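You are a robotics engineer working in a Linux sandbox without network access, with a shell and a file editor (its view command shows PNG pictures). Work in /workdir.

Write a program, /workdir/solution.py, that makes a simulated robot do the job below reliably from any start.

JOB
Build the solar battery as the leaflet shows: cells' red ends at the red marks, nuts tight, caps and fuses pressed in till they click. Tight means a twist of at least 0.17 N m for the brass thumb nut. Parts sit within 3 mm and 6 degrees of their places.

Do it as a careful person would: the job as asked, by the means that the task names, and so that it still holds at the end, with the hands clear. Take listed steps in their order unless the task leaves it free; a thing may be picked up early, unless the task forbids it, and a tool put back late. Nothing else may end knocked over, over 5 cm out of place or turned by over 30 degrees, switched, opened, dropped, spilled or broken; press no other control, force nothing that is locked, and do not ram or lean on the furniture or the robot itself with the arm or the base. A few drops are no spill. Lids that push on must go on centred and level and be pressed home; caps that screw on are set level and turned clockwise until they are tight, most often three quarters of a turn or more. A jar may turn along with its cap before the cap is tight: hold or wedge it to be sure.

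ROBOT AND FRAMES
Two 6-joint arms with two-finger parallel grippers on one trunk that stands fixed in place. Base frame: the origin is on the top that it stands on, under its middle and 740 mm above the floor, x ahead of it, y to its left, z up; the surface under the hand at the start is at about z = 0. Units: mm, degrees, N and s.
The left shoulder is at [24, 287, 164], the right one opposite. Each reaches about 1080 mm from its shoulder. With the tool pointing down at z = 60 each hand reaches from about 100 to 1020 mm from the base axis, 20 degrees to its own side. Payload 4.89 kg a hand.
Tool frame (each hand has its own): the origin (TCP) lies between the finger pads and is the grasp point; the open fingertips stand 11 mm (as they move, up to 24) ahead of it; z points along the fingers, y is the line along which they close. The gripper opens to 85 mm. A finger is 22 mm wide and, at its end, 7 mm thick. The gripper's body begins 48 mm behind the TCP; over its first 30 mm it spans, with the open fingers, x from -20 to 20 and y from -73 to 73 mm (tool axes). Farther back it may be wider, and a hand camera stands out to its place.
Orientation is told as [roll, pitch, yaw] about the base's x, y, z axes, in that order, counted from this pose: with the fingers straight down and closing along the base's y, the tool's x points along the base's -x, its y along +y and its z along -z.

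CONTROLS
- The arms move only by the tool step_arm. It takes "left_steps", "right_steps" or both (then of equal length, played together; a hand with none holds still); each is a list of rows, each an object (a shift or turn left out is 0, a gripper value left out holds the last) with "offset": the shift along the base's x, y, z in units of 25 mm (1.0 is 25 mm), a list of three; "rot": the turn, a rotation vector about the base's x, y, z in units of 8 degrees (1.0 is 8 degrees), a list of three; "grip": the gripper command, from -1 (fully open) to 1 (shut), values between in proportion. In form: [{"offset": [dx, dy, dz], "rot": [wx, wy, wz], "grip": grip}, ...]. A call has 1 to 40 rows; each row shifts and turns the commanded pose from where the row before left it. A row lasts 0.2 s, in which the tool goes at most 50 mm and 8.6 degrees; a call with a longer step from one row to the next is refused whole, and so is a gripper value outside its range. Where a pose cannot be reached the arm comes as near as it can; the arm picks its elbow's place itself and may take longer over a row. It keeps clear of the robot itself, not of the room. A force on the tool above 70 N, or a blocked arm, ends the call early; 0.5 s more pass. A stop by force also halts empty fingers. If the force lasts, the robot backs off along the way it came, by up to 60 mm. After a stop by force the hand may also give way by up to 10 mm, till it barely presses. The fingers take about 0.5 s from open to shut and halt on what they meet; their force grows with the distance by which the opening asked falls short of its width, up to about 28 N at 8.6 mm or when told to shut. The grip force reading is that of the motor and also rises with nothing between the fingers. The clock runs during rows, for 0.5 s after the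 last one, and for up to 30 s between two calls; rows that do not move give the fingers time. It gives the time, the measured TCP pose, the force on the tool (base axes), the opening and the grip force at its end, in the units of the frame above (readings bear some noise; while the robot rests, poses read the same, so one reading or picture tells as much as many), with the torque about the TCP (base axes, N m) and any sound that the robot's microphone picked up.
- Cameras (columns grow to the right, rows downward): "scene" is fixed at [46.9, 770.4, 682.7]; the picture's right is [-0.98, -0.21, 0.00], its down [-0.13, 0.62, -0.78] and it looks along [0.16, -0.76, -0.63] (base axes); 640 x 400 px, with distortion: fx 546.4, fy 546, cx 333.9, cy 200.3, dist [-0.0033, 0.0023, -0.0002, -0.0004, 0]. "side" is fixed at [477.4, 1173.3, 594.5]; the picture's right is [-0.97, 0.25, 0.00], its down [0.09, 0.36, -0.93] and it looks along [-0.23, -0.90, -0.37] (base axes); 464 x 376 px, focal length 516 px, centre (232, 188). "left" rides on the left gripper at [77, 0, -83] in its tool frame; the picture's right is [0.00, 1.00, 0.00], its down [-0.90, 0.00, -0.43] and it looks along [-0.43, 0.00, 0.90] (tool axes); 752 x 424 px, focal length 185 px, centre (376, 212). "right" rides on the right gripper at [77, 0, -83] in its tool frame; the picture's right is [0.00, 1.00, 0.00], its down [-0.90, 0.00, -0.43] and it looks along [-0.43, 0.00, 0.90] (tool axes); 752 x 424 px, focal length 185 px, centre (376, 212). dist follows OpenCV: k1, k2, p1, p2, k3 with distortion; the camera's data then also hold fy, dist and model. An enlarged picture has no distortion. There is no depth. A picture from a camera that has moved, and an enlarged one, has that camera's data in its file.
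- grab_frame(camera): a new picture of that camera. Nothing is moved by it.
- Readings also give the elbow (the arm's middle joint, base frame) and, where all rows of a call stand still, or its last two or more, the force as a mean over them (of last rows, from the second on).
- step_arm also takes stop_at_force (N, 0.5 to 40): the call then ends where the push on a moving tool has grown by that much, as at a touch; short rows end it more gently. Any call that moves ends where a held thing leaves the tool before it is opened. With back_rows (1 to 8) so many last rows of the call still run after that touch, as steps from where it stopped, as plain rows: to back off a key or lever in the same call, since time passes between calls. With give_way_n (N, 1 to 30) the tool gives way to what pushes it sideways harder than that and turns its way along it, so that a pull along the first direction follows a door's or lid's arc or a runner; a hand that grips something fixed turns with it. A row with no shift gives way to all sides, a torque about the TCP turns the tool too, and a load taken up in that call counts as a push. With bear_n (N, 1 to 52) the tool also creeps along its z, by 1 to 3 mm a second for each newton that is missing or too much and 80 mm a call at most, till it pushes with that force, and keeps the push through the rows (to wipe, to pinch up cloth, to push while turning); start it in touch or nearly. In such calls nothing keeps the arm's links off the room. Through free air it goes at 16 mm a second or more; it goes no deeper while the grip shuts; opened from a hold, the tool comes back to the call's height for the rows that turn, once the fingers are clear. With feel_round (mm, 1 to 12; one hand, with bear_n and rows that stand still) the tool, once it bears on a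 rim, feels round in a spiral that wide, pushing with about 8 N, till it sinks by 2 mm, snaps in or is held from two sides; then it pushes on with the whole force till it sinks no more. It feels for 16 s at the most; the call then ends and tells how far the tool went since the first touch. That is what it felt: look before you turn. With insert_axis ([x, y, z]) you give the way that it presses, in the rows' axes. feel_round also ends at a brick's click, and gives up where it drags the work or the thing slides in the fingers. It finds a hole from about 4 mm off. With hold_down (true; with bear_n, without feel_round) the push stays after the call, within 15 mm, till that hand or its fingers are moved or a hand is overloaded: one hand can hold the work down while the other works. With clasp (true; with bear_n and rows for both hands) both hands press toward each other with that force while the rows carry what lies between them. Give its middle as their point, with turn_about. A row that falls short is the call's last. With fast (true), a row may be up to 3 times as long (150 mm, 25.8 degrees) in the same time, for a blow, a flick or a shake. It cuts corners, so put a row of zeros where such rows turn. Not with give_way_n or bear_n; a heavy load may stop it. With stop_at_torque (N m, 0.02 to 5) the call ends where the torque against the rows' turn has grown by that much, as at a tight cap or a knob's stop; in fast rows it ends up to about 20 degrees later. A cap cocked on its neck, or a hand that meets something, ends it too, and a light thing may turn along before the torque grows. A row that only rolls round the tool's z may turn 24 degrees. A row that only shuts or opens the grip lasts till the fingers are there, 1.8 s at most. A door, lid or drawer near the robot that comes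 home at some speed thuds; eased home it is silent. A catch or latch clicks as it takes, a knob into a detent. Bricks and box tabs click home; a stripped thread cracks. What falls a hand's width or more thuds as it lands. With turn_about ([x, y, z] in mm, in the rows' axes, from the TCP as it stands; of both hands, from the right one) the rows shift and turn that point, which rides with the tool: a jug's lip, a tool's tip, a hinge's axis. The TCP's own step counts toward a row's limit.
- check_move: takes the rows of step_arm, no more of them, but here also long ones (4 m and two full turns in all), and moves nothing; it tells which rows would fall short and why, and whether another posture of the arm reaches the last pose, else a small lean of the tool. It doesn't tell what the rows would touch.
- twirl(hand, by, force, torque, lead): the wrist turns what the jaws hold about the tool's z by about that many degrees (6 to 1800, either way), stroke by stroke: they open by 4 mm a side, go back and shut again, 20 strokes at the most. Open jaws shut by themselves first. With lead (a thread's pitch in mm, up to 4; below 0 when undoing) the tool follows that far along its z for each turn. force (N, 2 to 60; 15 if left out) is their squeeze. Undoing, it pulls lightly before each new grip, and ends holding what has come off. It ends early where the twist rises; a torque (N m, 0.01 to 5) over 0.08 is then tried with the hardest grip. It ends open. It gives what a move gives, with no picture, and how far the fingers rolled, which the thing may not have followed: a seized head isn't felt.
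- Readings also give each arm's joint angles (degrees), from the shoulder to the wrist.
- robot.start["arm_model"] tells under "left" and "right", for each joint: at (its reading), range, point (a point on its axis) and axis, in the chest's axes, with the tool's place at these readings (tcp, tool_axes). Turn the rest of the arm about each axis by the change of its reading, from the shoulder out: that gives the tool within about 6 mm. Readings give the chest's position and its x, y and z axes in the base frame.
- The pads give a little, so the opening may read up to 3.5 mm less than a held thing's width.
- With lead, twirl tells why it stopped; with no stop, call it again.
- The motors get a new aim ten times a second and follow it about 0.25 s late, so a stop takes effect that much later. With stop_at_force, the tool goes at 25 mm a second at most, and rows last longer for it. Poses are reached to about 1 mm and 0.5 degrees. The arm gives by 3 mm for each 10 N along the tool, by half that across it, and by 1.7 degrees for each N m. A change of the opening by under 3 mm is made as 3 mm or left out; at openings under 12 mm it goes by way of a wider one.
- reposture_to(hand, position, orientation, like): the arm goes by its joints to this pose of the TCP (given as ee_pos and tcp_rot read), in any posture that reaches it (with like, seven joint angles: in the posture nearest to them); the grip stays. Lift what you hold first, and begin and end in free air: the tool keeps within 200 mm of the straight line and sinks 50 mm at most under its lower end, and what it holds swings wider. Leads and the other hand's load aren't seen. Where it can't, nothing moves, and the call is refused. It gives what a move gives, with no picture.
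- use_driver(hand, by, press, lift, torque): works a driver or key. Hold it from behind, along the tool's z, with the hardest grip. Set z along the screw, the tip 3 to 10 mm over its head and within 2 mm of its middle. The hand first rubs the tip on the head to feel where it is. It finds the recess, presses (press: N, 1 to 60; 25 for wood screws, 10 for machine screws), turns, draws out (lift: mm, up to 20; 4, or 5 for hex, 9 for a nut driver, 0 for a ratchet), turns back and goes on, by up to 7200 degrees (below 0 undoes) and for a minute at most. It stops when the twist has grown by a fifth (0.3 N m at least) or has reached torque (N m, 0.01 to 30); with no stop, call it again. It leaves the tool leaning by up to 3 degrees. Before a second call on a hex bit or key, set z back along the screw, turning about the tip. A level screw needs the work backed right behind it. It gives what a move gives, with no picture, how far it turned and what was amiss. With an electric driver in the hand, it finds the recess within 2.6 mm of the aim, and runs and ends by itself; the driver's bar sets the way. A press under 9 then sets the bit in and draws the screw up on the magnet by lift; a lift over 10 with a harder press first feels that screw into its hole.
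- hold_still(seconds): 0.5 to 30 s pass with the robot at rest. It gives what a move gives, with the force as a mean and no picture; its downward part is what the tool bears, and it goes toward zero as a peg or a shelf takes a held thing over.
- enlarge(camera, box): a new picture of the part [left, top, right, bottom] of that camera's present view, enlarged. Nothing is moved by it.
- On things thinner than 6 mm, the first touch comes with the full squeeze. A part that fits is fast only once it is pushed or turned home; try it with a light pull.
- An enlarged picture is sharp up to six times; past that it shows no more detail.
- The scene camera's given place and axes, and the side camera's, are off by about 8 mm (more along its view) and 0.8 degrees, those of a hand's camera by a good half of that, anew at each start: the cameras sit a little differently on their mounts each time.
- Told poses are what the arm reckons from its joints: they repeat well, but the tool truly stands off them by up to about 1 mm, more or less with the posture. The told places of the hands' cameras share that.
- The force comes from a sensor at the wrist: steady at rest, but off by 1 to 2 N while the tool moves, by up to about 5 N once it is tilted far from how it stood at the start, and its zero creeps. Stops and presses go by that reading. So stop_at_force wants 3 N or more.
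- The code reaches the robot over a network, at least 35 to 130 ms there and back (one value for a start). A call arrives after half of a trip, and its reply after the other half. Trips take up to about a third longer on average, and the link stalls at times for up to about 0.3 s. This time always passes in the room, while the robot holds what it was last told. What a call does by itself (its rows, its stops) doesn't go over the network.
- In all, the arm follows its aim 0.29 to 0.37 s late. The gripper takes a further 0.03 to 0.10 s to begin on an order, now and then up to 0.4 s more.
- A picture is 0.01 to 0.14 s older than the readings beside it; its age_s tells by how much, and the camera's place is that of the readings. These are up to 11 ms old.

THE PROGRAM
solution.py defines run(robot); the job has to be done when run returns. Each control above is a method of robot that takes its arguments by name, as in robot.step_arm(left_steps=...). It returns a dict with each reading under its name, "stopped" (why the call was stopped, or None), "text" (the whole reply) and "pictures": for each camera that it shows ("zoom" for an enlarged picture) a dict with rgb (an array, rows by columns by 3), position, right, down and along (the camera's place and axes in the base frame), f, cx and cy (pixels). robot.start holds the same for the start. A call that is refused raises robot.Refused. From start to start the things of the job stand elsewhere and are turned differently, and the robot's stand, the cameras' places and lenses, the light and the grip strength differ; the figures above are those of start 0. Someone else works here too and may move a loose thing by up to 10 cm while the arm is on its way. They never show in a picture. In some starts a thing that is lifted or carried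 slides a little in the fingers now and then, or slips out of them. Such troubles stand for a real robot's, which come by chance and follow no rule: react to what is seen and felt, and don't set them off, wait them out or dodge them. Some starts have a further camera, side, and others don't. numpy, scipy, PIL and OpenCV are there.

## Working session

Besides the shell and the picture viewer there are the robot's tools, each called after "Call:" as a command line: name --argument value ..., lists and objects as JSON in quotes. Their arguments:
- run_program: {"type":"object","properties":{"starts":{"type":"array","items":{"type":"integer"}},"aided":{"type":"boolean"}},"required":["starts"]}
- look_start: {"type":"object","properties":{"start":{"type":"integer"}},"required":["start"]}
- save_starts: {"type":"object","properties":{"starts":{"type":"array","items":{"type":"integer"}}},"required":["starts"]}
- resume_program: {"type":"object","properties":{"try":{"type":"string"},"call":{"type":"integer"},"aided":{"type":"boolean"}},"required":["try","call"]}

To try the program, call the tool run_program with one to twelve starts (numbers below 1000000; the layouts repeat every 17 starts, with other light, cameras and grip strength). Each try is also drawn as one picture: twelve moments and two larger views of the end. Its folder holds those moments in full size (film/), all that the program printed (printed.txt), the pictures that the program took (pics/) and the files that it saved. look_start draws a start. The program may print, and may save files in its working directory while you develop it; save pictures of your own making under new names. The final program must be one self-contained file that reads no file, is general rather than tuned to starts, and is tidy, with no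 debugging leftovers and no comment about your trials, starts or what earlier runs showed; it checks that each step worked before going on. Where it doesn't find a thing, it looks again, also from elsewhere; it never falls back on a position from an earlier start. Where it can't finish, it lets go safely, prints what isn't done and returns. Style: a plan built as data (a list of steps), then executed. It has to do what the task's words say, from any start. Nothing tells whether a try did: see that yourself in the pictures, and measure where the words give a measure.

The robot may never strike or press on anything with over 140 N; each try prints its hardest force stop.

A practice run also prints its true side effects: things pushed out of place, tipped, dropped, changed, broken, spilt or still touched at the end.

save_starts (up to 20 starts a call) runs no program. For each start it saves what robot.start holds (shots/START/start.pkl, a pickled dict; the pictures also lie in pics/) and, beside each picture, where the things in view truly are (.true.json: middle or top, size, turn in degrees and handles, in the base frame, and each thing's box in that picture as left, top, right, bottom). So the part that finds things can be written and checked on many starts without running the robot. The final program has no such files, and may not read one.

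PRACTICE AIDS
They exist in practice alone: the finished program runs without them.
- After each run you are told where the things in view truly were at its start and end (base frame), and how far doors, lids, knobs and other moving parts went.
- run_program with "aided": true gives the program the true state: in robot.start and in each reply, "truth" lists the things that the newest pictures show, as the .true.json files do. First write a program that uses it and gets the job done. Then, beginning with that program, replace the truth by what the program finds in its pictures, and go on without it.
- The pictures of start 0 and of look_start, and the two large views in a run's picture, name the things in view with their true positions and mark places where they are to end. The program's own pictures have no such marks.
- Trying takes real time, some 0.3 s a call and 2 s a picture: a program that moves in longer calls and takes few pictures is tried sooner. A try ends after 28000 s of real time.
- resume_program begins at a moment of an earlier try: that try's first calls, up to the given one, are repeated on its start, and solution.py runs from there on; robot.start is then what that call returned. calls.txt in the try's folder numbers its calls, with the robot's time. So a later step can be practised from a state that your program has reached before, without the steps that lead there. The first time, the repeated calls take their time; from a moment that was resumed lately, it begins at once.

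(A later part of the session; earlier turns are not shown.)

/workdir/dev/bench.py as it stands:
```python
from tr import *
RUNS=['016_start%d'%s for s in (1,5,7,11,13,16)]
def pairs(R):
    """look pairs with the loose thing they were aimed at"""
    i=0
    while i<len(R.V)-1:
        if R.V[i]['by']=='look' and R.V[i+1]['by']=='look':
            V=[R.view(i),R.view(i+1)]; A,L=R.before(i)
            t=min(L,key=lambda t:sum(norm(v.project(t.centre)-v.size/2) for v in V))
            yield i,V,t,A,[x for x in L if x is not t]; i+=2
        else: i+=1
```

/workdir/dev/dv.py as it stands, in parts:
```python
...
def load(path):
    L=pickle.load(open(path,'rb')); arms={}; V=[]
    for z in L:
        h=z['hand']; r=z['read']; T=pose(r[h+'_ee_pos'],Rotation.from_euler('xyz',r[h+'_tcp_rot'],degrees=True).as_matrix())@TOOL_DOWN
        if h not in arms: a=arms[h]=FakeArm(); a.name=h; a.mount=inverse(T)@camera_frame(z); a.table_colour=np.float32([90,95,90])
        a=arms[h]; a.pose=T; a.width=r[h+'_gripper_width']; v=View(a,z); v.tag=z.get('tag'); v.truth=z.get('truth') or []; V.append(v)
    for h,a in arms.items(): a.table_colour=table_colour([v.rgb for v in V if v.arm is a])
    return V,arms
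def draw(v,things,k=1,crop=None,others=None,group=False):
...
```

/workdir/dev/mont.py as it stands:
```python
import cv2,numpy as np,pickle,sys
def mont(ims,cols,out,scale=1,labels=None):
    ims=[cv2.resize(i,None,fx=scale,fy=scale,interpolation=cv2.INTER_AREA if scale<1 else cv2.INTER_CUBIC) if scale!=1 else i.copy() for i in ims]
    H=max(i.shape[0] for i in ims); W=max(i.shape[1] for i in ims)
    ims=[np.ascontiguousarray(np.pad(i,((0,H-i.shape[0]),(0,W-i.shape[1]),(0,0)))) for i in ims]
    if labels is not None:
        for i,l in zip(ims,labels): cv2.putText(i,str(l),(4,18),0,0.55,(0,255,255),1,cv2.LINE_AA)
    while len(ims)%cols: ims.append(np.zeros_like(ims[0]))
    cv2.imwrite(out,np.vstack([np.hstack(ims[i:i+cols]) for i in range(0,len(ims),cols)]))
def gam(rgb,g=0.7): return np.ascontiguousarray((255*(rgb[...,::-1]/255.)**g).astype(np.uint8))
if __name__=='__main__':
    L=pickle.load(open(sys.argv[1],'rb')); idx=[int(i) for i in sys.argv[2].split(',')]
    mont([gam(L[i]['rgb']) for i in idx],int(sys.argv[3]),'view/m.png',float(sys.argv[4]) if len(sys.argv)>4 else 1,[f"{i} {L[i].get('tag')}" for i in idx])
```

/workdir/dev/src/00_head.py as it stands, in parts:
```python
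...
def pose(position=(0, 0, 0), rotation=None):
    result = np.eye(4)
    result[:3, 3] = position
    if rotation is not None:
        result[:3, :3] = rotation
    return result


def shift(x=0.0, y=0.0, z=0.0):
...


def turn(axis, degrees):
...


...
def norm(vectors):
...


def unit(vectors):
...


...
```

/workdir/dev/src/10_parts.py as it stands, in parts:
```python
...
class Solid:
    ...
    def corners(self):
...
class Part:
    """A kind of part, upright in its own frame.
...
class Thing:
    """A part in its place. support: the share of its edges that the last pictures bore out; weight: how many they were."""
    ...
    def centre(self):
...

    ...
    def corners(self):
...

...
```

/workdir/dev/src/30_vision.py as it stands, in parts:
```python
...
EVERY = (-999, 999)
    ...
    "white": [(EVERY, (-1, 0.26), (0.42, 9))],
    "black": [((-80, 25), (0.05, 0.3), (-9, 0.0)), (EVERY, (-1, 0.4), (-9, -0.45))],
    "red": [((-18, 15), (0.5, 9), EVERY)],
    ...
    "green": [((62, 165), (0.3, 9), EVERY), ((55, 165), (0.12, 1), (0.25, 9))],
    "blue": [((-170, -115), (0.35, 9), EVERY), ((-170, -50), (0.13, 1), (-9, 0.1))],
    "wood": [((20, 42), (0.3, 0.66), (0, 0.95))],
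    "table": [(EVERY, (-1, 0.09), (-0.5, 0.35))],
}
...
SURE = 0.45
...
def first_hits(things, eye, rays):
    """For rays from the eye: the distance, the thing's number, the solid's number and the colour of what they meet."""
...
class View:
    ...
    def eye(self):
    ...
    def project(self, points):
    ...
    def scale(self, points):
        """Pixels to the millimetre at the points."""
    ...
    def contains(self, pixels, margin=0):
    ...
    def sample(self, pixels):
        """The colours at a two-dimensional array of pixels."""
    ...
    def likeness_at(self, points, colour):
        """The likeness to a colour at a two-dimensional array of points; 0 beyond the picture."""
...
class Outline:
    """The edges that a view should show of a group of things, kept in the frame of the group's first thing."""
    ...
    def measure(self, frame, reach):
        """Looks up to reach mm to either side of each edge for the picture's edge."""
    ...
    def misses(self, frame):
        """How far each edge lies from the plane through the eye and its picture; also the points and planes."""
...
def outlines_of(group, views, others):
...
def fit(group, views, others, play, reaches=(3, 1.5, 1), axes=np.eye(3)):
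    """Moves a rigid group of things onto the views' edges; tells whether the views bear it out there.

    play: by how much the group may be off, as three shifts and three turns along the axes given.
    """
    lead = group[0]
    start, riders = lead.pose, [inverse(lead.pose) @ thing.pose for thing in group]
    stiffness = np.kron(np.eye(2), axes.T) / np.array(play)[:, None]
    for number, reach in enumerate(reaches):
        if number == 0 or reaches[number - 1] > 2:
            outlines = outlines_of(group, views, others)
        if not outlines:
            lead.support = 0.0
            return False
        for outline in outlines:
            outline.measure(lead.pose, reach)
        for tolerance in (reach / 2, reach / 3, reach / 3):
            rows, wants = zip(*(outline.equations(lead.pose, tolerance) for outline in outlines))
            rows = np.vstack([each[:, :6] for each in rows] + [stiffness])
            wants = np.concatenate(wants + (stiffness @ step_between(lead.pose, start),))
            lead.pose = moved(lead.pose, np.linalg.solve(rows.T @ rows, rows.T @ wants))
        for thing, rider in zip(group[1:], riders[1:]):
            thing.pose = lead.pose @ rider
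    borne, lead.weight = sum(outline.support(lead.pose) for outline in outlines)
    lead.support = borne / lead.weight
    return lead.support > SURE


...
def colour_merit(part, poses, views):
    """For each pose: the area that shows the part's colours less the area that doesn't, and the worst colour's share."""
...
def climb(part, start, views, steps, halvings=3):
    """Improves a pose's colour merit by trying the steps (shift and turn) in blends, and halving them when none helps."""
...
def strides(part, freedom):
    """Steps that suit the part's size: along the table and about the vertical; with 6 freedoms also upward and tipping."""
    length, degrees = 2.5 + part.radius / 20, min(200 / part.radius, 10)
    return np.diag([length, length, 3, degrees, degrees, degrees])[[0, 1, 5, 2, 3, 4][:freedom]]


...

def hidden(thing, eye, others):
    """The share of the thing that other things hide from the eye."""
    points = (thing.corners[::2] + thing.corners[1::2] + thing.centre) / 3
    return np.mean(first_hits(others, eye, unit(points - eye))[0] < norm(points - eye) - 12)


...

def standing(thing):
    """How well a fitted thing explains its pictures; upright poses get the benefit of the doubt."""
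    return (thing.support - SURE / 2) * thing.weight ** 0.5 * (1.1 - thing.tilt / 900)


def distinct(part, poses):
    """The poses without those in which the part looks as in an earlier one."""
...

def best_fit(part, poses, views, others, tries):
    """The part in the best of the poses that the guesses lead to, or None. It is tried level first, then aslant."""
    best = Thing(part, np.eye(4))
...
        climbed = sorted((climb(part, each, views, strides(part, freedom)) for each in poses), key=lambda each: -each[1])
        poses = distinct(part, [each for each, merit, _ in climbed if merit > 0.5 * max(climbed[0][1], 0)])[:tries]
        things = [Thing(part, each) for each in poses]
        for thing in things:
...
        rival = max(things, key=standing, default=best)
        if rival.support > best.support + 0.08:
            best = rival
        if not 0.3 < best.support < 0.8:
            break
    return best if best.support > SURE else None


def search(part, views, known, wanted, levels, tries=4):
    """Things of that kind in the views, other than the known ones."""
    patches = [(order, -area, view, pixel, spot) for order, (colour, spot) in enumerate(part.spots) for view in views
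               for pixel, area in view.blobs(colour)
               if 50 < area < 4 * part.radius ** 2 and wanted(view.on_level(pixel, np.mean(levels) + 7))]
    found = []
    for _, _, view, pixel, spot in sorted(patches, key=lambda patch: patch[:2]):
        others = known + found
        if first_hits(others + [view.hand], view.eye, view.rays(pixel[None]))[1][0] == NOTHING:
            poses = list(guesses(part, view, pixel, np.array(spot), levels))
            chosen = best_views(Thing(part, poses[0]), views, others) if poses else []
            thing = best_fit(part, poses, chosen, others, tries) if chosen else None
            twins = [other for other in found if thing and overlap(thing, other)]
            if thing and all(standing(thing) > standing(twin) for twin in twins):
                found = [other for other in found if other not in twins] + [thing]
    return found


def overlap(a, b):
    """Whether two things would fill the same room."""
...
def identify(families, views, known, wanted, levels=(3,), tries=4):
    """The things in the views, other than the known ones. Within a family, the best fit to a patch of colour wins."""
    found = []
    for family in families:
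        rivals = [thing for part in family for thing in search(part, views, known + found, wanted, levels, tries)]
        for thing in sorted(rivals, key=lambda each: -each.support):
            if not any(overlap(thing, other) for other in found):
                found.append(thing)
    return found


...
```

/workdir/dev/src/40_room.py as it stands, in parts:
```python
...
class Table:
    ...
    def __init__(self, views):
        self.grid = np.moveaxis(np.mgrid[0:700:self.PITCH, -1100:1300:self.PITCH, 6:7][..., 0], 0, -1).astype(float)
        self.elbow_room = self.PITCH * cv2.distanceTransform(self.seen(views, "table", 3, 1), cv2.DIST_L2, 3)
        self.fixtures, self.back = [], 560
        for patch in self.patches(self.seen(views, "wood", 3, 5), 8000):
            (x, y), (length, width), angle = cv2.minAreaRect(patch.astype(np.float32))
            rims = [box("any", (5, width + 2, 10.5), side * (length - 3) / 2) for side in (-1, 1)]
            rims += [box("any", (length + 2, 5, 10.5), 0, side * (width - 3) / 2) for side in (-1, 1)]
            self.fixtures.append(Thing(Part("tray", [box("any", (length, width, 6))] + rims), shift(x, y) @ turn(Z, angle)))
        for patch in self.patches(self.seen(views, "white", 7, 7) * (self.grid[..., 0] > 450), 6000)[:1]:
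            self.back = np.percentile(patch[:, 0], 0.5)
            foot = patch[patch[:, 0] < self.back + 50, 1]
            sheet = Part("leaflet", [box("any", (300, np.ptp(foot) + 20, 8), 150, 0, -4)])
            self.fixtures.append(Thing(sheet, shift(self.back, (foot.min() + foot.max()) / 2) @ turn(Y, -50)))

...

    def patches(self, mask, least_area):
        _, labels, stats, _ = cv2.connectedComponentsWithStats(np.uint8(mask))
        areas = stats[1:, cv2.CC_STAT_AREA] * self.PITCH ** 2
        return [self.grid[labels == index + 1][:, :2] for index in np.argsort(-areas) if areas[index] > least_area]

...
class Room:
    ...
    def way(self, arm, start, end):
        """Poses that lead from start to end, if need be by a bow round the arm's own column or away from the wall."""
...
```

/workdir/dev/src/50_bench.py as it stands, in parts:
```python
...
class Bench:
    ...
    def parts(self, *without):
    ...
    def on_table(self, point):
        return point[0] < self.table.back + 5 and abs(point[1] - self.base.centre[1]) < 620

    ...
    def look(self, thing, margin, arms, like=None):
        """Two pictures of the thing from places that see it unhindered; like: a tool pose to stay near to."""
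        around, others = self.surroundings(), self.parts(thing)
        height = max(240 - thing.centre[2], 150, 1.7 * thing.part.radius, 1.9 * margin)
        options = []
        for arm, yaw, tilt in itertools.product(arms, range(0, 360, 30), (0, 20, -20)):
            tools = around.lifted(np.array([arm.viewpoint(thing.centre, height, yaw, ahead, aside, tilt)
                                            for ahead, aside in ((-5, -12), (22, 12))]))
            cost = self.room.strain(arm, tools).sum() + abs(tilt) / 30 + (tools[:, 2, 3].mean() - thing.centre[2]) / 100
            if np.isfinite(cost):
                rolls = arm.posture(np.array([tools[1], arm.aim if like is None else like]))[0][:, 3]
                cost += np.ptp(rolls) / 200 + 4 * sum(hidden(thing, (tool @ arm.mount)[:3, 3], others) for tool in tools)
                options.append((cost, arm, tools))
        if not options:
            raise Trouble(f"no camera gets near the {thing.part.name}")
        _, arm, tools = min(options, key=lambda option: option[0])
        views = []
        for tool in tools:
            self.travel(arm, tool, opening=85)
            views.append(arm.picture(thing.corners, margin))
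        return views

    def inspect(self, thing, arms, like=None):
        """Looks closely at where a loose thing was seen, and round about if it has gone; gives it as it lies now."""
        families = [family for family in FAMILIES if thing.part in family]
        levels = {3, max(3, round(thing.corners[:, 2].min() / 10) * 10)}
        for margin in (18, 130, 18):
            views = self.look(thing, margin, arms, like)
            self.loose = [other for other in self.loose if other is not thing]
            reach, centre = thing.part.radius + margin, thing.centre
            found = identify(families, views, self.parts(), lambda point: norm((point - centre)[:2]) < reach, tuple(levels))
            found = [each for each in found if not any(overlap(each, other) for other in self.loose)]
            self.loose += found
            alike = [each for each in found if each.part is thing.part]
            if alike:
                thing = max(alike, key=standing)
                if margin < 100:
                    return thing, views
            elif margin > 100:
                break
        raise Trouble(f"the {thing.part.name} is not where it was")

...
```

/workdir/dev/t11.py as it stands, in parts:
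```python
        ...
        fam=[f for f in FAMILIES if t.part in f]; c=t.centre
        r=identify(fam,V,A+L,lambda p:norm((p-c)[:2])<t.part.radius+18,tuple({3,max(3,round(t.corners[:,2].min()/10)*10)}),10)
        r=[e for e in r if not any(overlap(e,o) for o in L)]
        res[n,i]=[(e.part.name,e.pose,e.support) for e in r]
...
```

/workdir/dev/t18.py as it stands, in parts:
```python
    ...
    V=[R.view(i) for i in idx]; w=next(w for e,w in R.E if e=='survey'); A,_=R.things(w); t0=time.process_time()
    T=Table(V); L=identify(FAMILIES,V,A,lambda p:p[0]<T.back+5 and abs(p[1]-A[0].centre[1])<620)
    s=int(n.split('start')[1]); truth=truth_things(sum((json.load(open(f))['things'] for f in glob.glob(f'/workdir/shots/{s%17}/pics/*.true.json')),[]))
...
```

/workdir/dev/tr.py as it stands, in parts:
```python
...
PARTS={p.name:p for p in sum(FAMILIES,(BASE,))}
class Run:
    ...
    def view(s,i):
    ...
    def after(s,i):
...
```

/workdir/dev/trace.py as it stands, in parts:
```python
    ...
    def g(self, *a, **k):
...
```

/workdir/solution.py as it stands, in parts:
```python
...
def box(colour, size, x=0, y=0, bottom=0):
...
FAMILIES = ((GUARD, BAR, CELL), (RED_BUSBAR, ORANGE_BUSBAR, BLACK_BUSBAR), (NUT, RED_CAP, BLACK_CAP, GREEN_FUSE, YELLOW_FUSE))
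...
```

View /workdir/view/m.png

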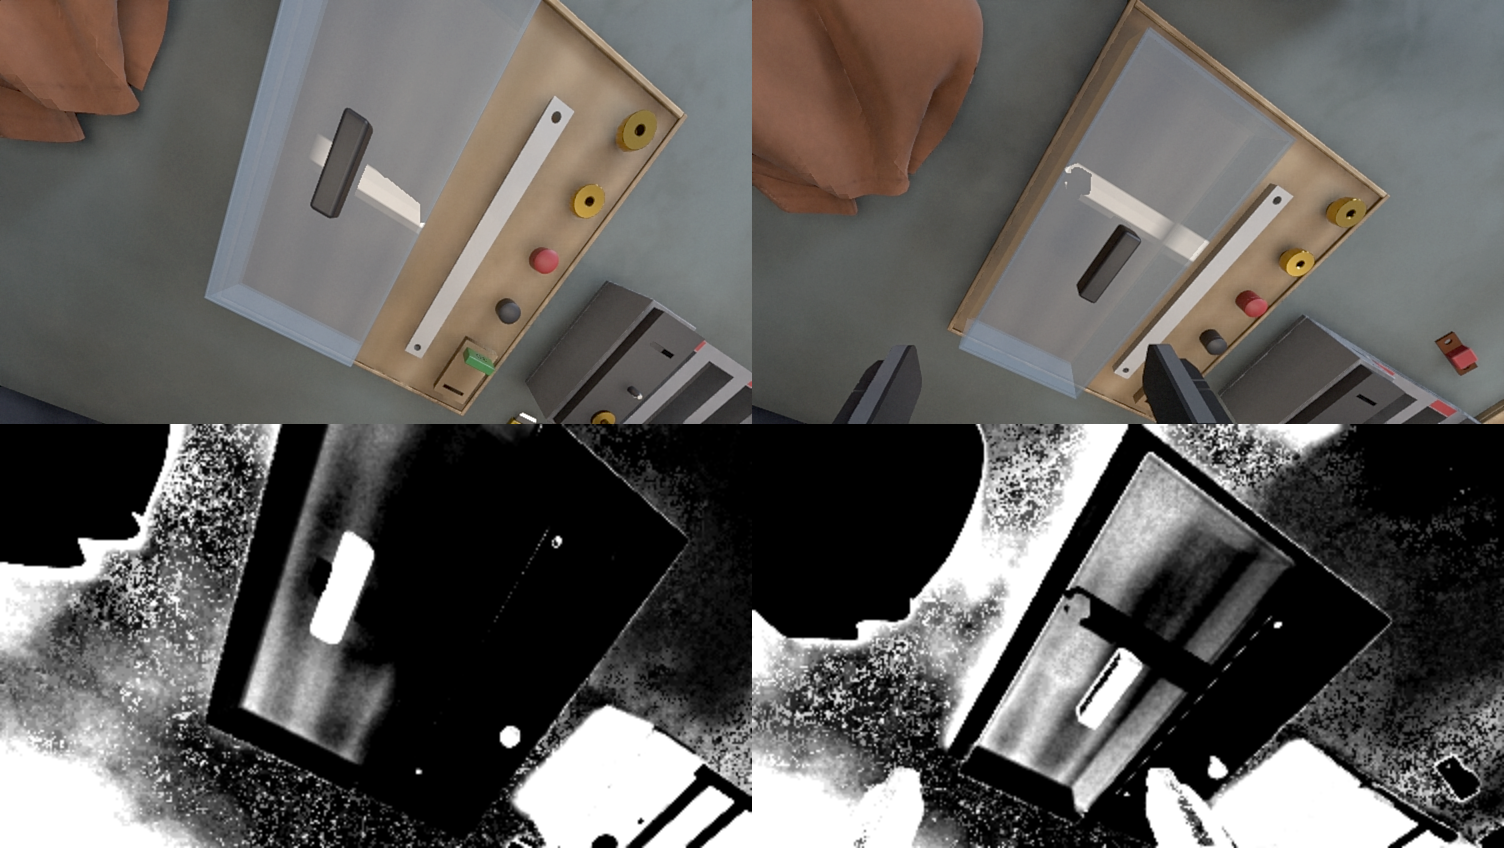

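```bash
cd /workdir/dev; python3 - <<'E'
p='src/30_vision.py'; s=open(p).read()
s=s.replace('"black": [((-110, 25), (0.045, 0.3), (-9, 0.08))','"black": [((-80, 25), (0.05, 0.3), (-9, 0.0))')
a=s.index('def best_fit('); b=s.index('def search(')
s=s[:a]+'''def best_fit(part, poses, views, others, tries):
    """The part in the best of the poses that the guesses lead to, or None. It is tried level first, then aslant."""
    best = Thing(part, np.eye(4))
    for freedom, play in ((3, (6, 6, 4, 0.1, 0.1, 8)), (6, (6, 6, 4, 8, 8, 8)))[:len(views)]:
        climbed = sorted((climb(part, each, views, strides(part, freedom)) for each in poses), key=lambda each: -each[1])
        poses = distinct(part, [each for each, merit, _ in climbed if merit > 0.5 * max(climbed[0][1], 0)])[:tries]
        things = [Thing(part, each) for each in poses]
        for thing in things:
            fit([thing], views, others, play, (4, 2.5, 2, 1.5, 1))
            thing.support *= min(1, colour_merit(part, thing.pose[None], views)[1][0] / 0.55)
        rival = max(things, key=standing, default=best)
        if rival.support > best.support + 0.08:
            best = rival
        if not 0.3 < best.support < 0.8:
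            break
    return best if best.support > SURE else None


'''+s[b:]
s=s.replace("along the table, about the vertical, upward and tipping; the first few of these.","along the table and about the vertical; with 6 freedoms also upward and tipping.")
s=s.replace("""    for number, reach in enumerate(reaches):
        if number == 0 or reaches[number - 1] > 2:
            outlines = outlines_of(group, views, others)
""","""    for number, reach in enumerate(reaches):
        if number == 0 or reaches[number - 1] > 2:
            outlines = outlines_of(group, views, others)
""")
open(p,'w').write(s)
E
sed -i "s/'min q',\[round(min(\(.*\)or\[0\]),2) for p,k in want.items()\])/'min q',*[round(min(\1or[0]),2) for p,k in want.items()])/" t18.py
(python3 t11.py > o1.txt &  python3 t18.py > o2.txt; wait); cat o1.txt o2.txt
```

```text
1 39 yellow fuse(479,213,7.2 t90 q0.50) -> yellow fuse(480,213,4.9 t90 q0.73)
cpu 13
5 24 thumb nut(189,458,8.6 t90 q0.57) -> thumb nut(188,458,10.2 t90 q0.74)
5 28 cell(427,434,52.7 t0 q0.57) -> cell(427,433,51.3 t0 q0.51)
5 38 black cap(424,188,19.2 t90 q0.55) ->
5 42 yellow fuse(505,-114,3.7 t90 q0.55) -> yellow fuse(503,-112,9.7 t3 q0.79)
5 44 green fuse(437,-119,7.8 t112 q0.67) -> green fuse(437,-119,8.0 t108 q0.77) black cap(433,-90,11.5 t0 q0.47)
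5 58 black cap(430,-491,12.6 t90 q0.53) ->
cpu 15
7 37 thumb nut(190,414,9.3 t90 q0.66) -> thumb nut(190,415,11.5 t90 q0.71)
7 41 yellow fuse(495,147,3.2 t90 q0.59) -> yellow fuse(495,146,5.6 t90 q0.74)
cpu 19
11 24 thumb nut(188,383,8.3 t90 q0.64) -> thumb nut(188,382,10.6 t90 q0.74)
11 28 cell(450,325,51.6 t0 q0.57) -> cell(450,325,50.7 t0 q0.55)
11 40 clamp bar(550,39,11.3 t90 q0.48) ->
11 44 yellow fuse(501,-162,3.7 t90 q0.55) -> yellow fuse(501,-163,5.8 t90 q0.66)
11 60 black cap(320,-509,13.0 t90 q0.50) ->
11 62 black cap(329,-560,13.0 t90 q0.49) ->
11 64 black cap(433,-605,12.9 t90 q0.48) ->
cpu 23
13 40 clamp bar(549,66,11.7 t90 q0.46) -> clamp bar(567,62,1.0 t0 q0.46)
13 46 green fuse(438,-216,8.2 t106 q0.70) -> green fuse(437,-216,9.5 t107 q0.80)
13 56 clamp bar(371,-315,11.9 t0 q0.48) -> clamp bar(364,-315,11.4 t0 q0.96)
cpu 19
16 28 cell(450,325,52.3 t0 q0.57) -> cell(450,325,51.7 t0 q0.57)
16 42 clamp bar(544,28,12.1 t90 q0.49) ->
16 44 red cap(553,-100,23.9 t101 q0.53) ->
16 46 yellow fuse(492,-165,6.0 t90 q0.55) -> yellow fuse(492,-166,4.7 t90 q0.74)
16 48 black cap(555,-211,20.6 t100 q0.48) ->
16 56 green fuse(449,-260,16.7 t0 q0.46) -> green fuse(448,-260,23.5 t0 q0.89)
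cpu 18
016_start1 cpu 56 back 560 2 min q 0.78 0.9 0.66 0.86 0.81 0.85 0.67 0.67 0.7 0.75 0.67
   missed [] []
   extra black cap(549,390,30 t65 q0.65) black cap(587,245,18 t90 q0.59)
   odd yellow fuse(478,212,8 t90 q0.67)
016_start5 cpu 30 back 540.0 3 min q 0.9 0.93 0.51 0.72 0.68 0.77 0.47 0.84 0.72 0.69 0.65
   missed [] []
   extra red busbar(431,-553,7 t180 q0.45) black busbar(241,-550,7 t0 q0.49)
   odd thumb nut(188,458,9 t82 q0.66) red cap(344,-160,13 t7 q0.84) green fuse(437,-119,9 t110 q0.69) yellow fuse(503,-113,12 t90 q0.65)
016_start7 cpu 46 back 560 2 min q 0.86 0.95 0.64 0.86 0.79 0.82 0.69 0.72 0.64 0.78 0.68
   missed [] []
   extra clamp bar(545,143,7 t0 q0.54) clamp bar(546,328,6 t0 q0.51) red cap(553,199,25 t71 q0.53) black cap(572,142,37 t51 q0.61) black cap(365,386,14 t90 q0.50) black cap(554,83,23 t101 q0.45)
   odd thumb nut(190,414,9 t90 q0.69) yellow fuse(495,147,3 t90 q0.68)
016_start11 cpu 61 back 560 2 min q 0.82 0.86 0.62 0.74 0.84 0.83 0.65 0.69 0.57 0.76 0.72
   missed [] []
   extra clamp bar(549,39,8 t0 q0.49) orange busbar(264,-668,25 t164 q0.47) black cap(370,-566,13 t90 q0.54) black cap(332,-560,14 t90 q0.48) black cap(394,68,14 t180 q0.45) black cap(431,-603,12 t90 q0.45)
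   odd thumb nut(188,383,9 t90 q0.65) yellow fuse(500,-162,4 t90 q0.72)
016_start13 cpu 44 back 560 2 min q 0.78 0.95 0.63 0.75 0.78 0.78 0.6 0.77 0.64 0.7 0.79
   missed [] []
   extra clamp bar(550,57,6 t0 q0.48) clamp bar(636,-167,7 t0 q0.45) orange busbar(333,-581,13 t164 q0.45) black cap(419,-154,14 t90 q0.62) black cap(556,-171,20 t90 q0.56)
   odd green fuse(438,-215,11 t117 q0.70)
016_start16 cpu 51 back 560 2 min q 0.88 0.91 0.63 0.83 0.86 0 0.73 0.75 0.61 0.71 0.66
   missed ['black busbar(325,275,11 t0 q0.00)'] ['black busbar']
   extra clamp bar(544,26,7 t0 q0.49) orange busbar(325,155,12 t0 q0.85) black cap(551,7,27 t113 q0.60) black cap(554,-217,22 t102 q0.55)
   odd yellow fuse(492,-165,7 t90 q0.66)
015_start0 cpu 26 back 536.0 3 min q 0.76 0.92 0.63 0 0.85 0.81 0.59 0.76 0.64 0.77 0.7
   missed ['red busbar(325,215,11 t0 q0.00)', 'thumb nut(70,267,9 t0 q0.00)'] ['red busbar', 'thumb nut']
   extra orange busbar(324,335,12 t0 q0.82) black cap(368,-176,14 t90 q0.61)
   odd orange busbar(325,215,5 t180 q0.88) green fuse(477,-192,2 t90 q0.77) yellow fuse(487,-116,3 t90 q0.70)
015_start3 cpu 41 back 560 2 min q 0.84 0.8 0.66 0.87 0.85 0.73 0.55 0.78 0.63 0.78 0.7
   missed [] []
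   extra clamp bar(544,38,9 t0 q0.47)
   odd yellow fuse(488,-186,6 t90 q0.70)
015_start12 cpu 31 back 560 2 min q 0.87 0.95 0.59 0.47 0.7 0.64 0.65 0.78 0.7 0.71 0.73
   missed [] []
   extra clamp bar(544,7,6 t0 q0.52) black cap(552,-251,24 t101 q0.54) black cap(445,105,13 t90 q0.45)
   odd yellow fuse(502,-206,4 t90 q0.73)
```

```bash
cd /workdir/dev; cat >> dv.py <<'E'
D=lambda t:f"{t.part.name}({t.centre[0]:.1f},{t.centre[1]:.1f},{t.centre[2]:.1f} t{t.tilt:.0f} y{np.degrees(np.arctan2(t.pose[1,0],t.pose[0,0])):.0f} q{t.support:.2f} w{t.weight:.0f})"
def drawq(v,group,others,k=1,reach=1):
    """edge points coloured by how well they are borne out (green good, red bad), with the found edge"""
    im=np.ascontiguousarray(cv2.resize(gam(v.rgb),None,fx=k,fy=k,interpolation=cv2.INTER_CUBIC)); o=Outline(v,group,others)
    if len(o.points):
        o.measure(group[0].pose,reach); m,p,_=o.misses(group[0].pose); near=np.exp(-0.5*(m/np.hypot(0.6,0.8/v.scale(p)))**2)
        for u,f,w,a,b,c in zip(v.project(p),o.found,o.weights,near,o.strength,o.agreement):
            col=(0,255,0) if a*b*(.3+.7*c)>.6 else (255,0,0) if b<.6 else (0,0,255) if a<.7 else (0,255,255)
            u,f=(u+.5)*k-.5,(f+.5)*k-.5; cv2.line(im,tuple(np.int32(u*16)),tuple(np.int32(f*16)),col,1,cv2.LINE_AA,4); cv2.circle(im,tuple(np.int32(u*16)),30 if w==1 else 14,col,-1,cv2.LINE_AA,4)
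    return im
E
cat > t14.py <<'E'
"""t14.py 5:42,11:56 -> overlay of close-look results (green ok, blue weak, red off, yellow wrong colour)"""
from bench import *
res=pickle.load(open('t11.pkl','rb')); ims=[];lab=[]
for a in sys.argv[1].split(','):
    s,i=a.split(':'); n='016_start'+s; i=int(i); R=Run(n); T=[Thing(PARTS[x],p) for x,p,q in res[n,i]]
    for j in(i,i+1): ims.append(drawq(R.view(j),T[:1],[])); lab.append(a)
mont(ims,2,'/workdir/view/m.png',float(sys.argv[2]) if len(sys.argv)>2 else 1,lab)
E
python3 t14.py 5:28,16:28
```

```text
(no output)
```

View /workdir/view/m.png

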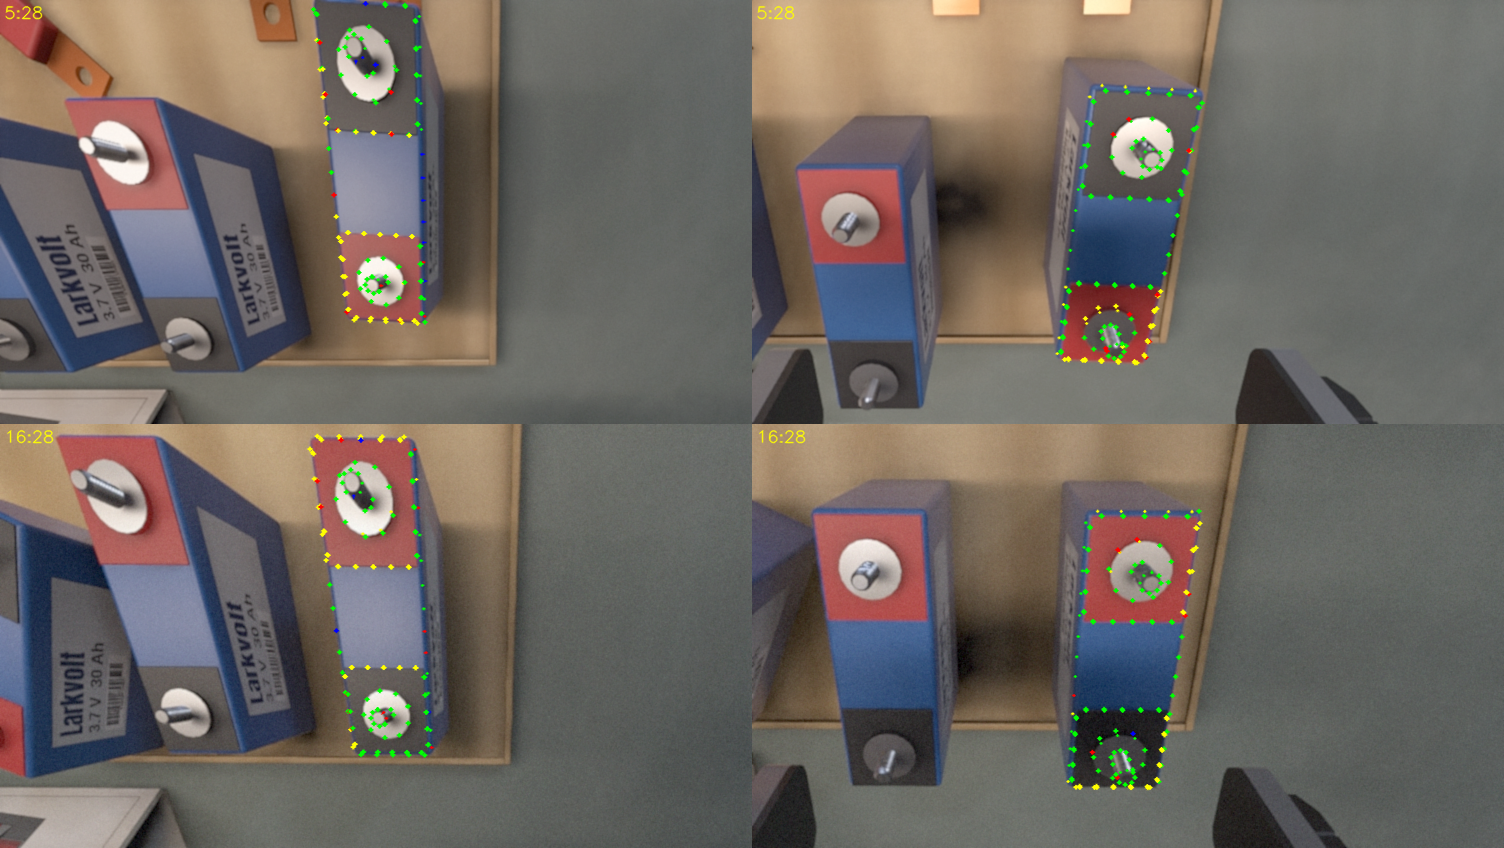

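```bash
cd /workdir/dev; python3 - <<'E'
p='src/30_vision.py'; s=open(p).read()
s=s.replace('((-170, -50), (0.13, 1), (-9, 0.1))]','((-170, -55), (0.13, 1), EVERY)]')
s=s.replace("def best_fit(part, poses, views, others, tries):","def best_fit(part, poses, views, others, tries, highest):")
s=s.replace("""            thing.support *= min(1, colour_merit(part, thing.pose[None], views)[1][0] / 0.55)
""","""            grounded = -3.5 < thing.corners[:, 2].min() < highest + 9
            thing.support *= grounded * min(1, colour_merit(part, thing.pose[None], views)[1][0] / 0.55)
""")
s=s.replace("best_fit(part, poses, chosen, others, tries) if","best_fit(part, poses, chosen, others, tries, max(levels)) if")
open(p,'w').write(s)
E
cat > t19.py <<'E'
"""t19.py RUN x y : survey search near a point for a family"""
from bench import *
import dv
_fit=dv.fit
def f(g,V,O,*a,**k):
    d=D(g[0]); r=_fit(g,V,O,*a,**k); print('  ',d,'->',D(g[0]),np.round(colour_merit(g[0].part,g[0].pose[None],V),2).ravel(),len(V)); return r
dv.fit=f
R=Run(sys.argv[1]); c=np.array([float(sys.argv[2]),float(sys.argv[3])]); V=[]
for i,v in enumerate(R.V):
    if v['by']!='sweep': break
    V.append(R.view(i))
w=next(w for e,w in R.E if e=='survey'); A,_=R.things(w)
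L=identify([FAMILIES[int(sys.argv[4])]],V,A,lambda p:norm(p[:2]-c)<35); print(*map(D,L))
p=np.r_[c,8]; W=[v for v in V if v.contains(v.project(p),5)]
mont([draw(v,L,3,(p,60)) for v in W],4,'/workdir/view/m.png',1,['']*len(W))
E
python3 t19.py 016_start16 325 275 1
cat > t20.py <<'E'
from bench import *
ims=[]
for n in RUNS+['015_start0','015_start3','015_start12']:
    R=Run(n); V=[]
    for i,v in enumerate(R.V):
        if v['by']!='sweep': break
        V.append(R.view(i))
    b=R.after(30)[0][0].centre; g=np.moveaxis(np.mgrid[700:380:-1.5,b[1]+400:b[1]-400:-1.5,6:7][...,0],0,-1); im=np.zeros(g.shape,np.uint8); best=np.full(g.shape[:2],9e9)
    for v in V:
        u=v.project(g); d=np.where(v.contains(u),abs(g[...,1]-v.eye[1]),9e9); m=d<best; im[m]=gam(np.uint8(v.sample(u)))[m]; best[m]=d[m]
    ims.append(im)
mont(ims,3,'/workdir/view/m2.png',1,RUNS+['0','3','12'])
E
python3 t20.py
```

```text
   red busbar(324.5,275.3,8.0 t0 y179 q0.00 w0) -> red busbar(325.0,275.0,10.6 t0 y180 q0.67 w271) [316.56   0.  ] 3
   red busbar(323.6,275.4,8.0 t0 y180 q0.00 w0) -> red busbar(325.0,275.0,10.6 t0 y180 q0.67 w271) [316.8   0. ] 3
   red busbar(323.0,287.6,8.0 t0 y-152 q0.00 w0) -> red busbar(324.9,275.5,11.9 t0 y-179 q0.86 w88) [468.32   0.98] 3
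   orange busbar(301.1,275.6,8.0 t180 y176 q0.00 w0) -> orange busbar(301.9,274.8,9.0 t180 y180 q0.31 w173) [23.13  0.35] 3
   orange busbar(306.3,277.3,12.5 t90 y0 q0.00 w0) -> orange busbar(307.0,277.7,14.0 t90 y1 q0.28 w130) [22.3   0.33] 3
   orange busbar(323.4,275.3,8.0 t0 y-179 q0.00 w0) -> orange busbar(325.0,275.0,10.5 t0 y180 q0.67 w271) [3.6737e+02 4.0000e-02] 3
   orange busbar(323.6,275.4,8.0 t0 y180 q0.00 w0) -> orange busbar(325.0,275.0,10.5 t0 y180 q0.68 w271) [3.6701e+02 4.0000e-02] 3
   orange busbar(326.2,271.9,8.0 t180 y-11 q0.00 w0) -> orange busbar(325.0,275.3,4.6 t180 y0 q0.87 w64) [482.38   0.95] 3
   orange busbar(325.1,281.1,8.0 t0 y-165 q0.00 w0) -> orange busbar(324.9,275.4,11.9 t0 y-179 q0.86 w88) [468.53   0.98] 3
   orange busbar(322.6,283.6,8.0 t180 y-156 q0.00 w0) -> orange busbar(325.0,275.4,4.3 t180 y-179 q0.88 w64) [478.82   0.95] 3
   orange busbar(322.4,266.5,8.0 t0 y-23 q0.00 w0) -> orange busbar(324.9,275.1,11.9 t0 y0 q0.86 w88) [468.78   0.99] 3
   black busbar(324.4,275.6,8.0 t0 y0 q0.00 w0) -> black busbar(325.0,275.0,10.5 t0 y-0 q0.79 w271) [1.31899e+03 6.70000e-01] 3
   black busbar(325.3,275.7,8.0 t180 y-180 q0.00 w0) -> black busbar(324.7,275.1,2.9 t180 y180 q0.70 w226) [7.2509e+02 6.4000e-01] 3
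   black busbar(324.4,275.6,9.5 t1 y0 q0.00 w0) -> black busbar(325.0,275.0,10.5 t1 y-0 q0.78 w269) [1.31778e+03 6.70000e-01] 3
   black busbar(325.3,275.7,5.8 t174 y-179 q0.00 w0) -> black busbar(324.8,275.1,3.1 t179 y180 q0.68 w233) [7.3516e+02 6.4000e-01] 3
orange busbar(324.9,275.4,11.9 t0 y-179 q0.86 w88)
```

View /workdir/view/m2.png

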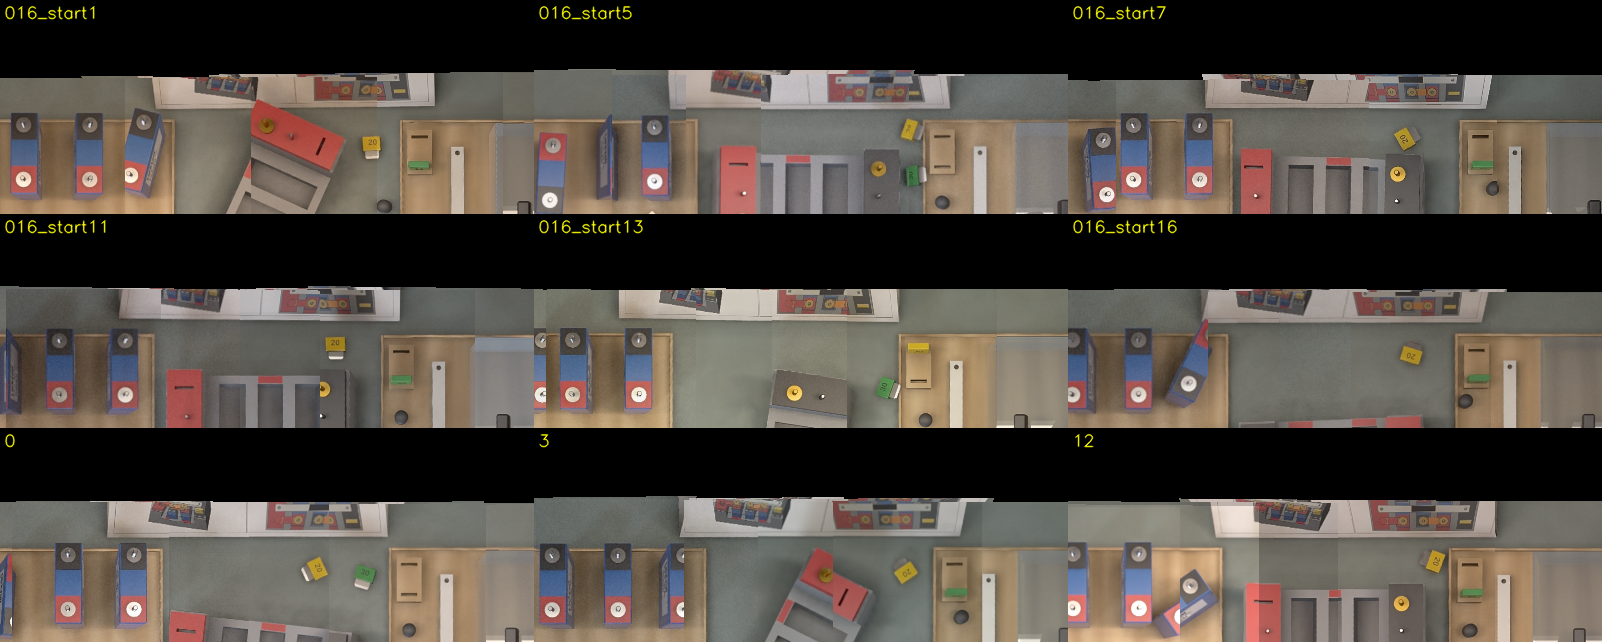

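```bash
cd /workdir/dev; python3 - <<'E'
p='src/30_vision.py'; s=open(p).read()
s=s.replace('''    "table": [''','''    "paper": [((-90, 45), (0.04, 0.3), (0.1, 9)), (EVERY, (-1, 0.26), (0.42, 9))],
    "table": [''')
a=s.index('def hidden('); b=s.index('def standing(')
s=s[:a]+'''def inner_points(thing):
    corners = thing.corners
    return (corners[::2] + corners[1::2] + thing.centre) / 3


def hidden(points, eye, others):
    """The share of the points that things hide from the eye."""
    return np.mean(first_hits(others, eye, unit(points - eye))[0] < norm(points - eye) - 12)


def best_views(points, views, others, count=3):
    """The views that show the points largest, taken from different places."""
    worth = np.array([view.contains(view.project(points), 4).mean() for view in views])
    for index in np.flatnonzero(worth):
        view = views[index]
        worth[index] = (worth[index] * (1 - hidden(points, view.eye, others + [view.hand]))) ** 2 * view.scale(points.mean(0))
    chosen = []
    for index in np.argsort(-worth):
        if worth[index] > 0.15 * worth.max() and all(norm(views[index].eye - view.eye) > 30 for view in chosen):
            chosen.append(views[index])
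    return chosen[:count]


'''+s[b:]
s=s.replace("chosen = best_views(Thing(part, poses[0]), views, others) if poses else []","chosen = poses and best_views(np.vstack([inner_points(Thing(part, each))[::3] for each in poses]), views, others)")
s=s.replace("for thing in sorted(rivals, key=lambda each: -each.support):","for thing in sorted(rivals, key=standing, reverse=True):")
open(p,'w').write(s)
p='src/50_bench.py'; s=open(p).read()
s=s.replace("hidden(thing, (tool @ arm.mount)[:3, 3], others)","hidden(inner_points(thing), (tool @ arm.mount)[:3, 3], others)")
s=s.replace("""            found = identify(families, views, self.parts(), lambda point: norm((point - centre)[:2]) < reach, tuple(levels))
            found = [each for each in found if not any(overlap(each, other) for other in self.loose)]
""","""            found = identify(families, views, self.parts(), lambda point: norm((point - centre)[:2]) < reach, levels, 10)
            found = [each for each in found if each.support > SURE + 2 / each.part.radius
                     and not any(overlap(each, other) for other in self.loose)]
""")
s=s.replace("levels = {3, max(3, round(thing.corners[:, 2].min() / 10) * 10)}","levels = sorted({3, max(3, round(thing.corners[:, 2].min() / 15) * 15)})")
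s=s.replace("return point[0] < self.table.back + 5 and","return point[0] < self.table.back - 3 and")
open(p,'w').write(s)
p='src/40_room.py'; s=open(p).read()
s=s.replace('self.seen(views, "table", 3, 1)','self.seen(views, "table", (1, 1))').replace('self.seen(views, "wood", 3, 5)','self.seen(views, "wood", (5, 5))')
a=s.index('        for patch in self.patches(self.seen(views, "white"'); b=s.index('    def patches(')
s=s[:a]+'''        for patch in self.patches(self.seen(views, "paper", (1, 70)) * (self.grid[..., 0] > 450), 1000)[:1]:
            self.back = patch[:, 0].min()
            sheet = Part("leaflet", [box("any", (300, np.ptp(patch[:, 1]) + 20, 8), 150, 0, -4)])
            self.fixtures.append(Thing(sheet, shift(self.back, (patch[:, 1].min() + patch[:, 1].max()) / 2) @ turn(Y, -50)))

    def seen(self, views, colour, least):
        """Where some view shows the colour, in patches of at least that many cells each way."""
        mask = np.uint8(np.max([view.likeness_at(self.grid, colour) > 0.5 for view in views], 0))
        mask = cv2.morphologyEx(mask, cv2.MORPH_CLOSE, np.ones((3, 3)))
        return cv2.morphologyEx(mask, cv2.MORPH_OPEN, np.ones(least))

'''+s[b:]
open(p,'w').write(s)
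E
sed -i 's/T.back+5/T.back-3/' t18.py; sed -i 's/round(t.corners\[:,2\].min()\/10)\*10/round(t.corners[:,2].min()\/15)*15/; s/r=\[e for e in r if not/r=[e for e in r if e.support>SURE+2\/e.part.radius and not/' t11.py; sed -i '/^D=lambda/d' t15.py t17.py
(python3 t11.py > o1.txt &  python3 t18.py > o2.txt; wait); grep -v -- '->$' o1.txt; cat o2.txt
```

```text
1 39 yellow fuse(479,213,7.2 t90 q0.50) -> yellow fuse(480,213,4.9 t90 q0.73)
cpu 9
5 24 thumb nut(189,458,8.6 t90 q0.57) -> thumb nut(188,458,10.2 t90 q0.74)
5 42 yellow fuse(505,-114,3.7 t90 q0.55) -> yellow fuse(503,-114,12.2 t90 q0.65)
5 44 green fuse(437,-119,7.8 t112 q0.67) -> green fuse(437,-119,8.0 t108 q0.77)
cpu 15
7 37 thumb nut(190,414,9.3 t90 q0.66) -> thumb nut(190,415,11.5 t90 q0.71)
7 41 yellow fuse(495,147,3.2 t90 q0.59) -> yellow fuse(495,146,5.6 t90 q0.74)
cpu 18
11 24 thumb nut(188,383,8.3 t90 q0.64) -> thumb nut(188,382,10.6 t90 q0.74)
11 44 yellow fuse(501,-162,3.7 t90 q0.55) -> yellow fuse(501,-163,5.8 t90 q0.66)
cpu 19
13 46 green fuse(438,-216,8.2 t106 q0.70) -> green fuse(437,-216,9.5 t107 q0.80)
13 56 clamp bar(371,-315,11.9 t0 q0.48) -> clamp bar(364,-315,11.4 t0 q0.96)
cpu 12
16 46 yellow fuse(492,-165,6.0 t90 q0.55) -> yellow fuse(492,-166,4.7 t90 q0.74)
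16 56 green fuse(449,-260,16.7 t0 q0.46) -> green fuse(448,-260,23.5 t0 q0.89)
cpu 17
016_start1 cpu 40 back 540.0 3 min q 0.77 0.9 0.68 0.86 0.81 0.85 0.67 0.67 0.7 0.75 0.67
   missed [] []
   extra
   odd yellow fuse(478,212,8 t90 q0.67)
016_start5 cpu 26 back 540.0 3 min q 0.9 0.93 0.51 0.72 0.68 0.77 0.47 0.84 0.72 0.69 0.65
   missed [] []
   extra black busbar(241,-550,7 t0 q0.49)
   odd thumb nut(188,458,9 t82 q0.66) red cap(344,-160,13 t7 q0.84) green fuse(437,-119,9 t110 q0.69) yellow fuse(503,-113,12 t90 q0.65)
016_start7 cpu 39 back 540.0 3 min q 0.85 0.95 0.67 0.86 0.79 0.83 0.69 0.72 0.64 0.78 0.68
   missed [] []
   extra black cap(365,386,14 t90 q0.50)
   odd thumb nut(190,414,9 t90 q0.69) yellow fuse(495,147,3 t90 q0.68)
016_start11 cpu 55 back 544.0 3 min q 0.82 0.84 0.64 0.74 0.86 0.84 0.65 0.69 0.57 0.76 0.72
   missed [] []
   extra black cap(370,-566,13 t90 q0.54) black cap(332,-560,14 t90 q0.48) black cap(394,68,14 t180 q0.45) black cap(431,-603,12 t90 q0.45)
   odd thumb nut(188,383,9 t90 q0.65) yellow fuse(500,-162,4 t90 q0.72)
016_start13 cpu 34 back 544.0 3 min q 0.77 0.94 0.65 0.77 0.78 0.76 0.6 0.77 0.64 0.7 0.79
   missed [] []
   extra orange busbar(333,-581,13 t164 q0.45) black cap(419,-154,14 t90 q0.62)
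   odd green fuse(438,-215,11 t117 q0.70)
016_start16 cpu 42 back 540.0 3 min q 0.83 0.91 0.65 0.83 0.84 0.8 0.73 0.75 0.61 0.71 0.66
   missed [] []
   extra
   odd yellow fuse(492,-165,7 t90 q0.66)
015_start0 cpu 27 back 540.0 3 min q 0.79 0.91 0.63 0.84 0.84 0.81 0.59 0.76 0.64 0.77 0.7
   missed ['thumb nut(70,267,9 t0 q0.00)'] ['thumb nut']
   extra black cap(368,-176,14 t90 q0.61)
   odd green fuse(477,-192,2 t90 q0.77) yellow fuse(487,-116,3 t90 q0.70)
015_start3 cpu 35 back 540.0 3 min q 0.84 0.8 0.62 0.88 0.85 0.83 0.55 0.78 0.63 0.78 0.7
   missed [] []
   extra
   odd yellow fuse(488,-186,6 t90 q0.70)
015_start12 cpu 28 back 540.0 3 min q 0.87 0.95 0.64 0.47 0.68 0.64 0.65 0.78 0.7 0.77 0.73
   missed [] []
   extra
   odd yellow fuse(502,-206,4 t90 q0.73)
```

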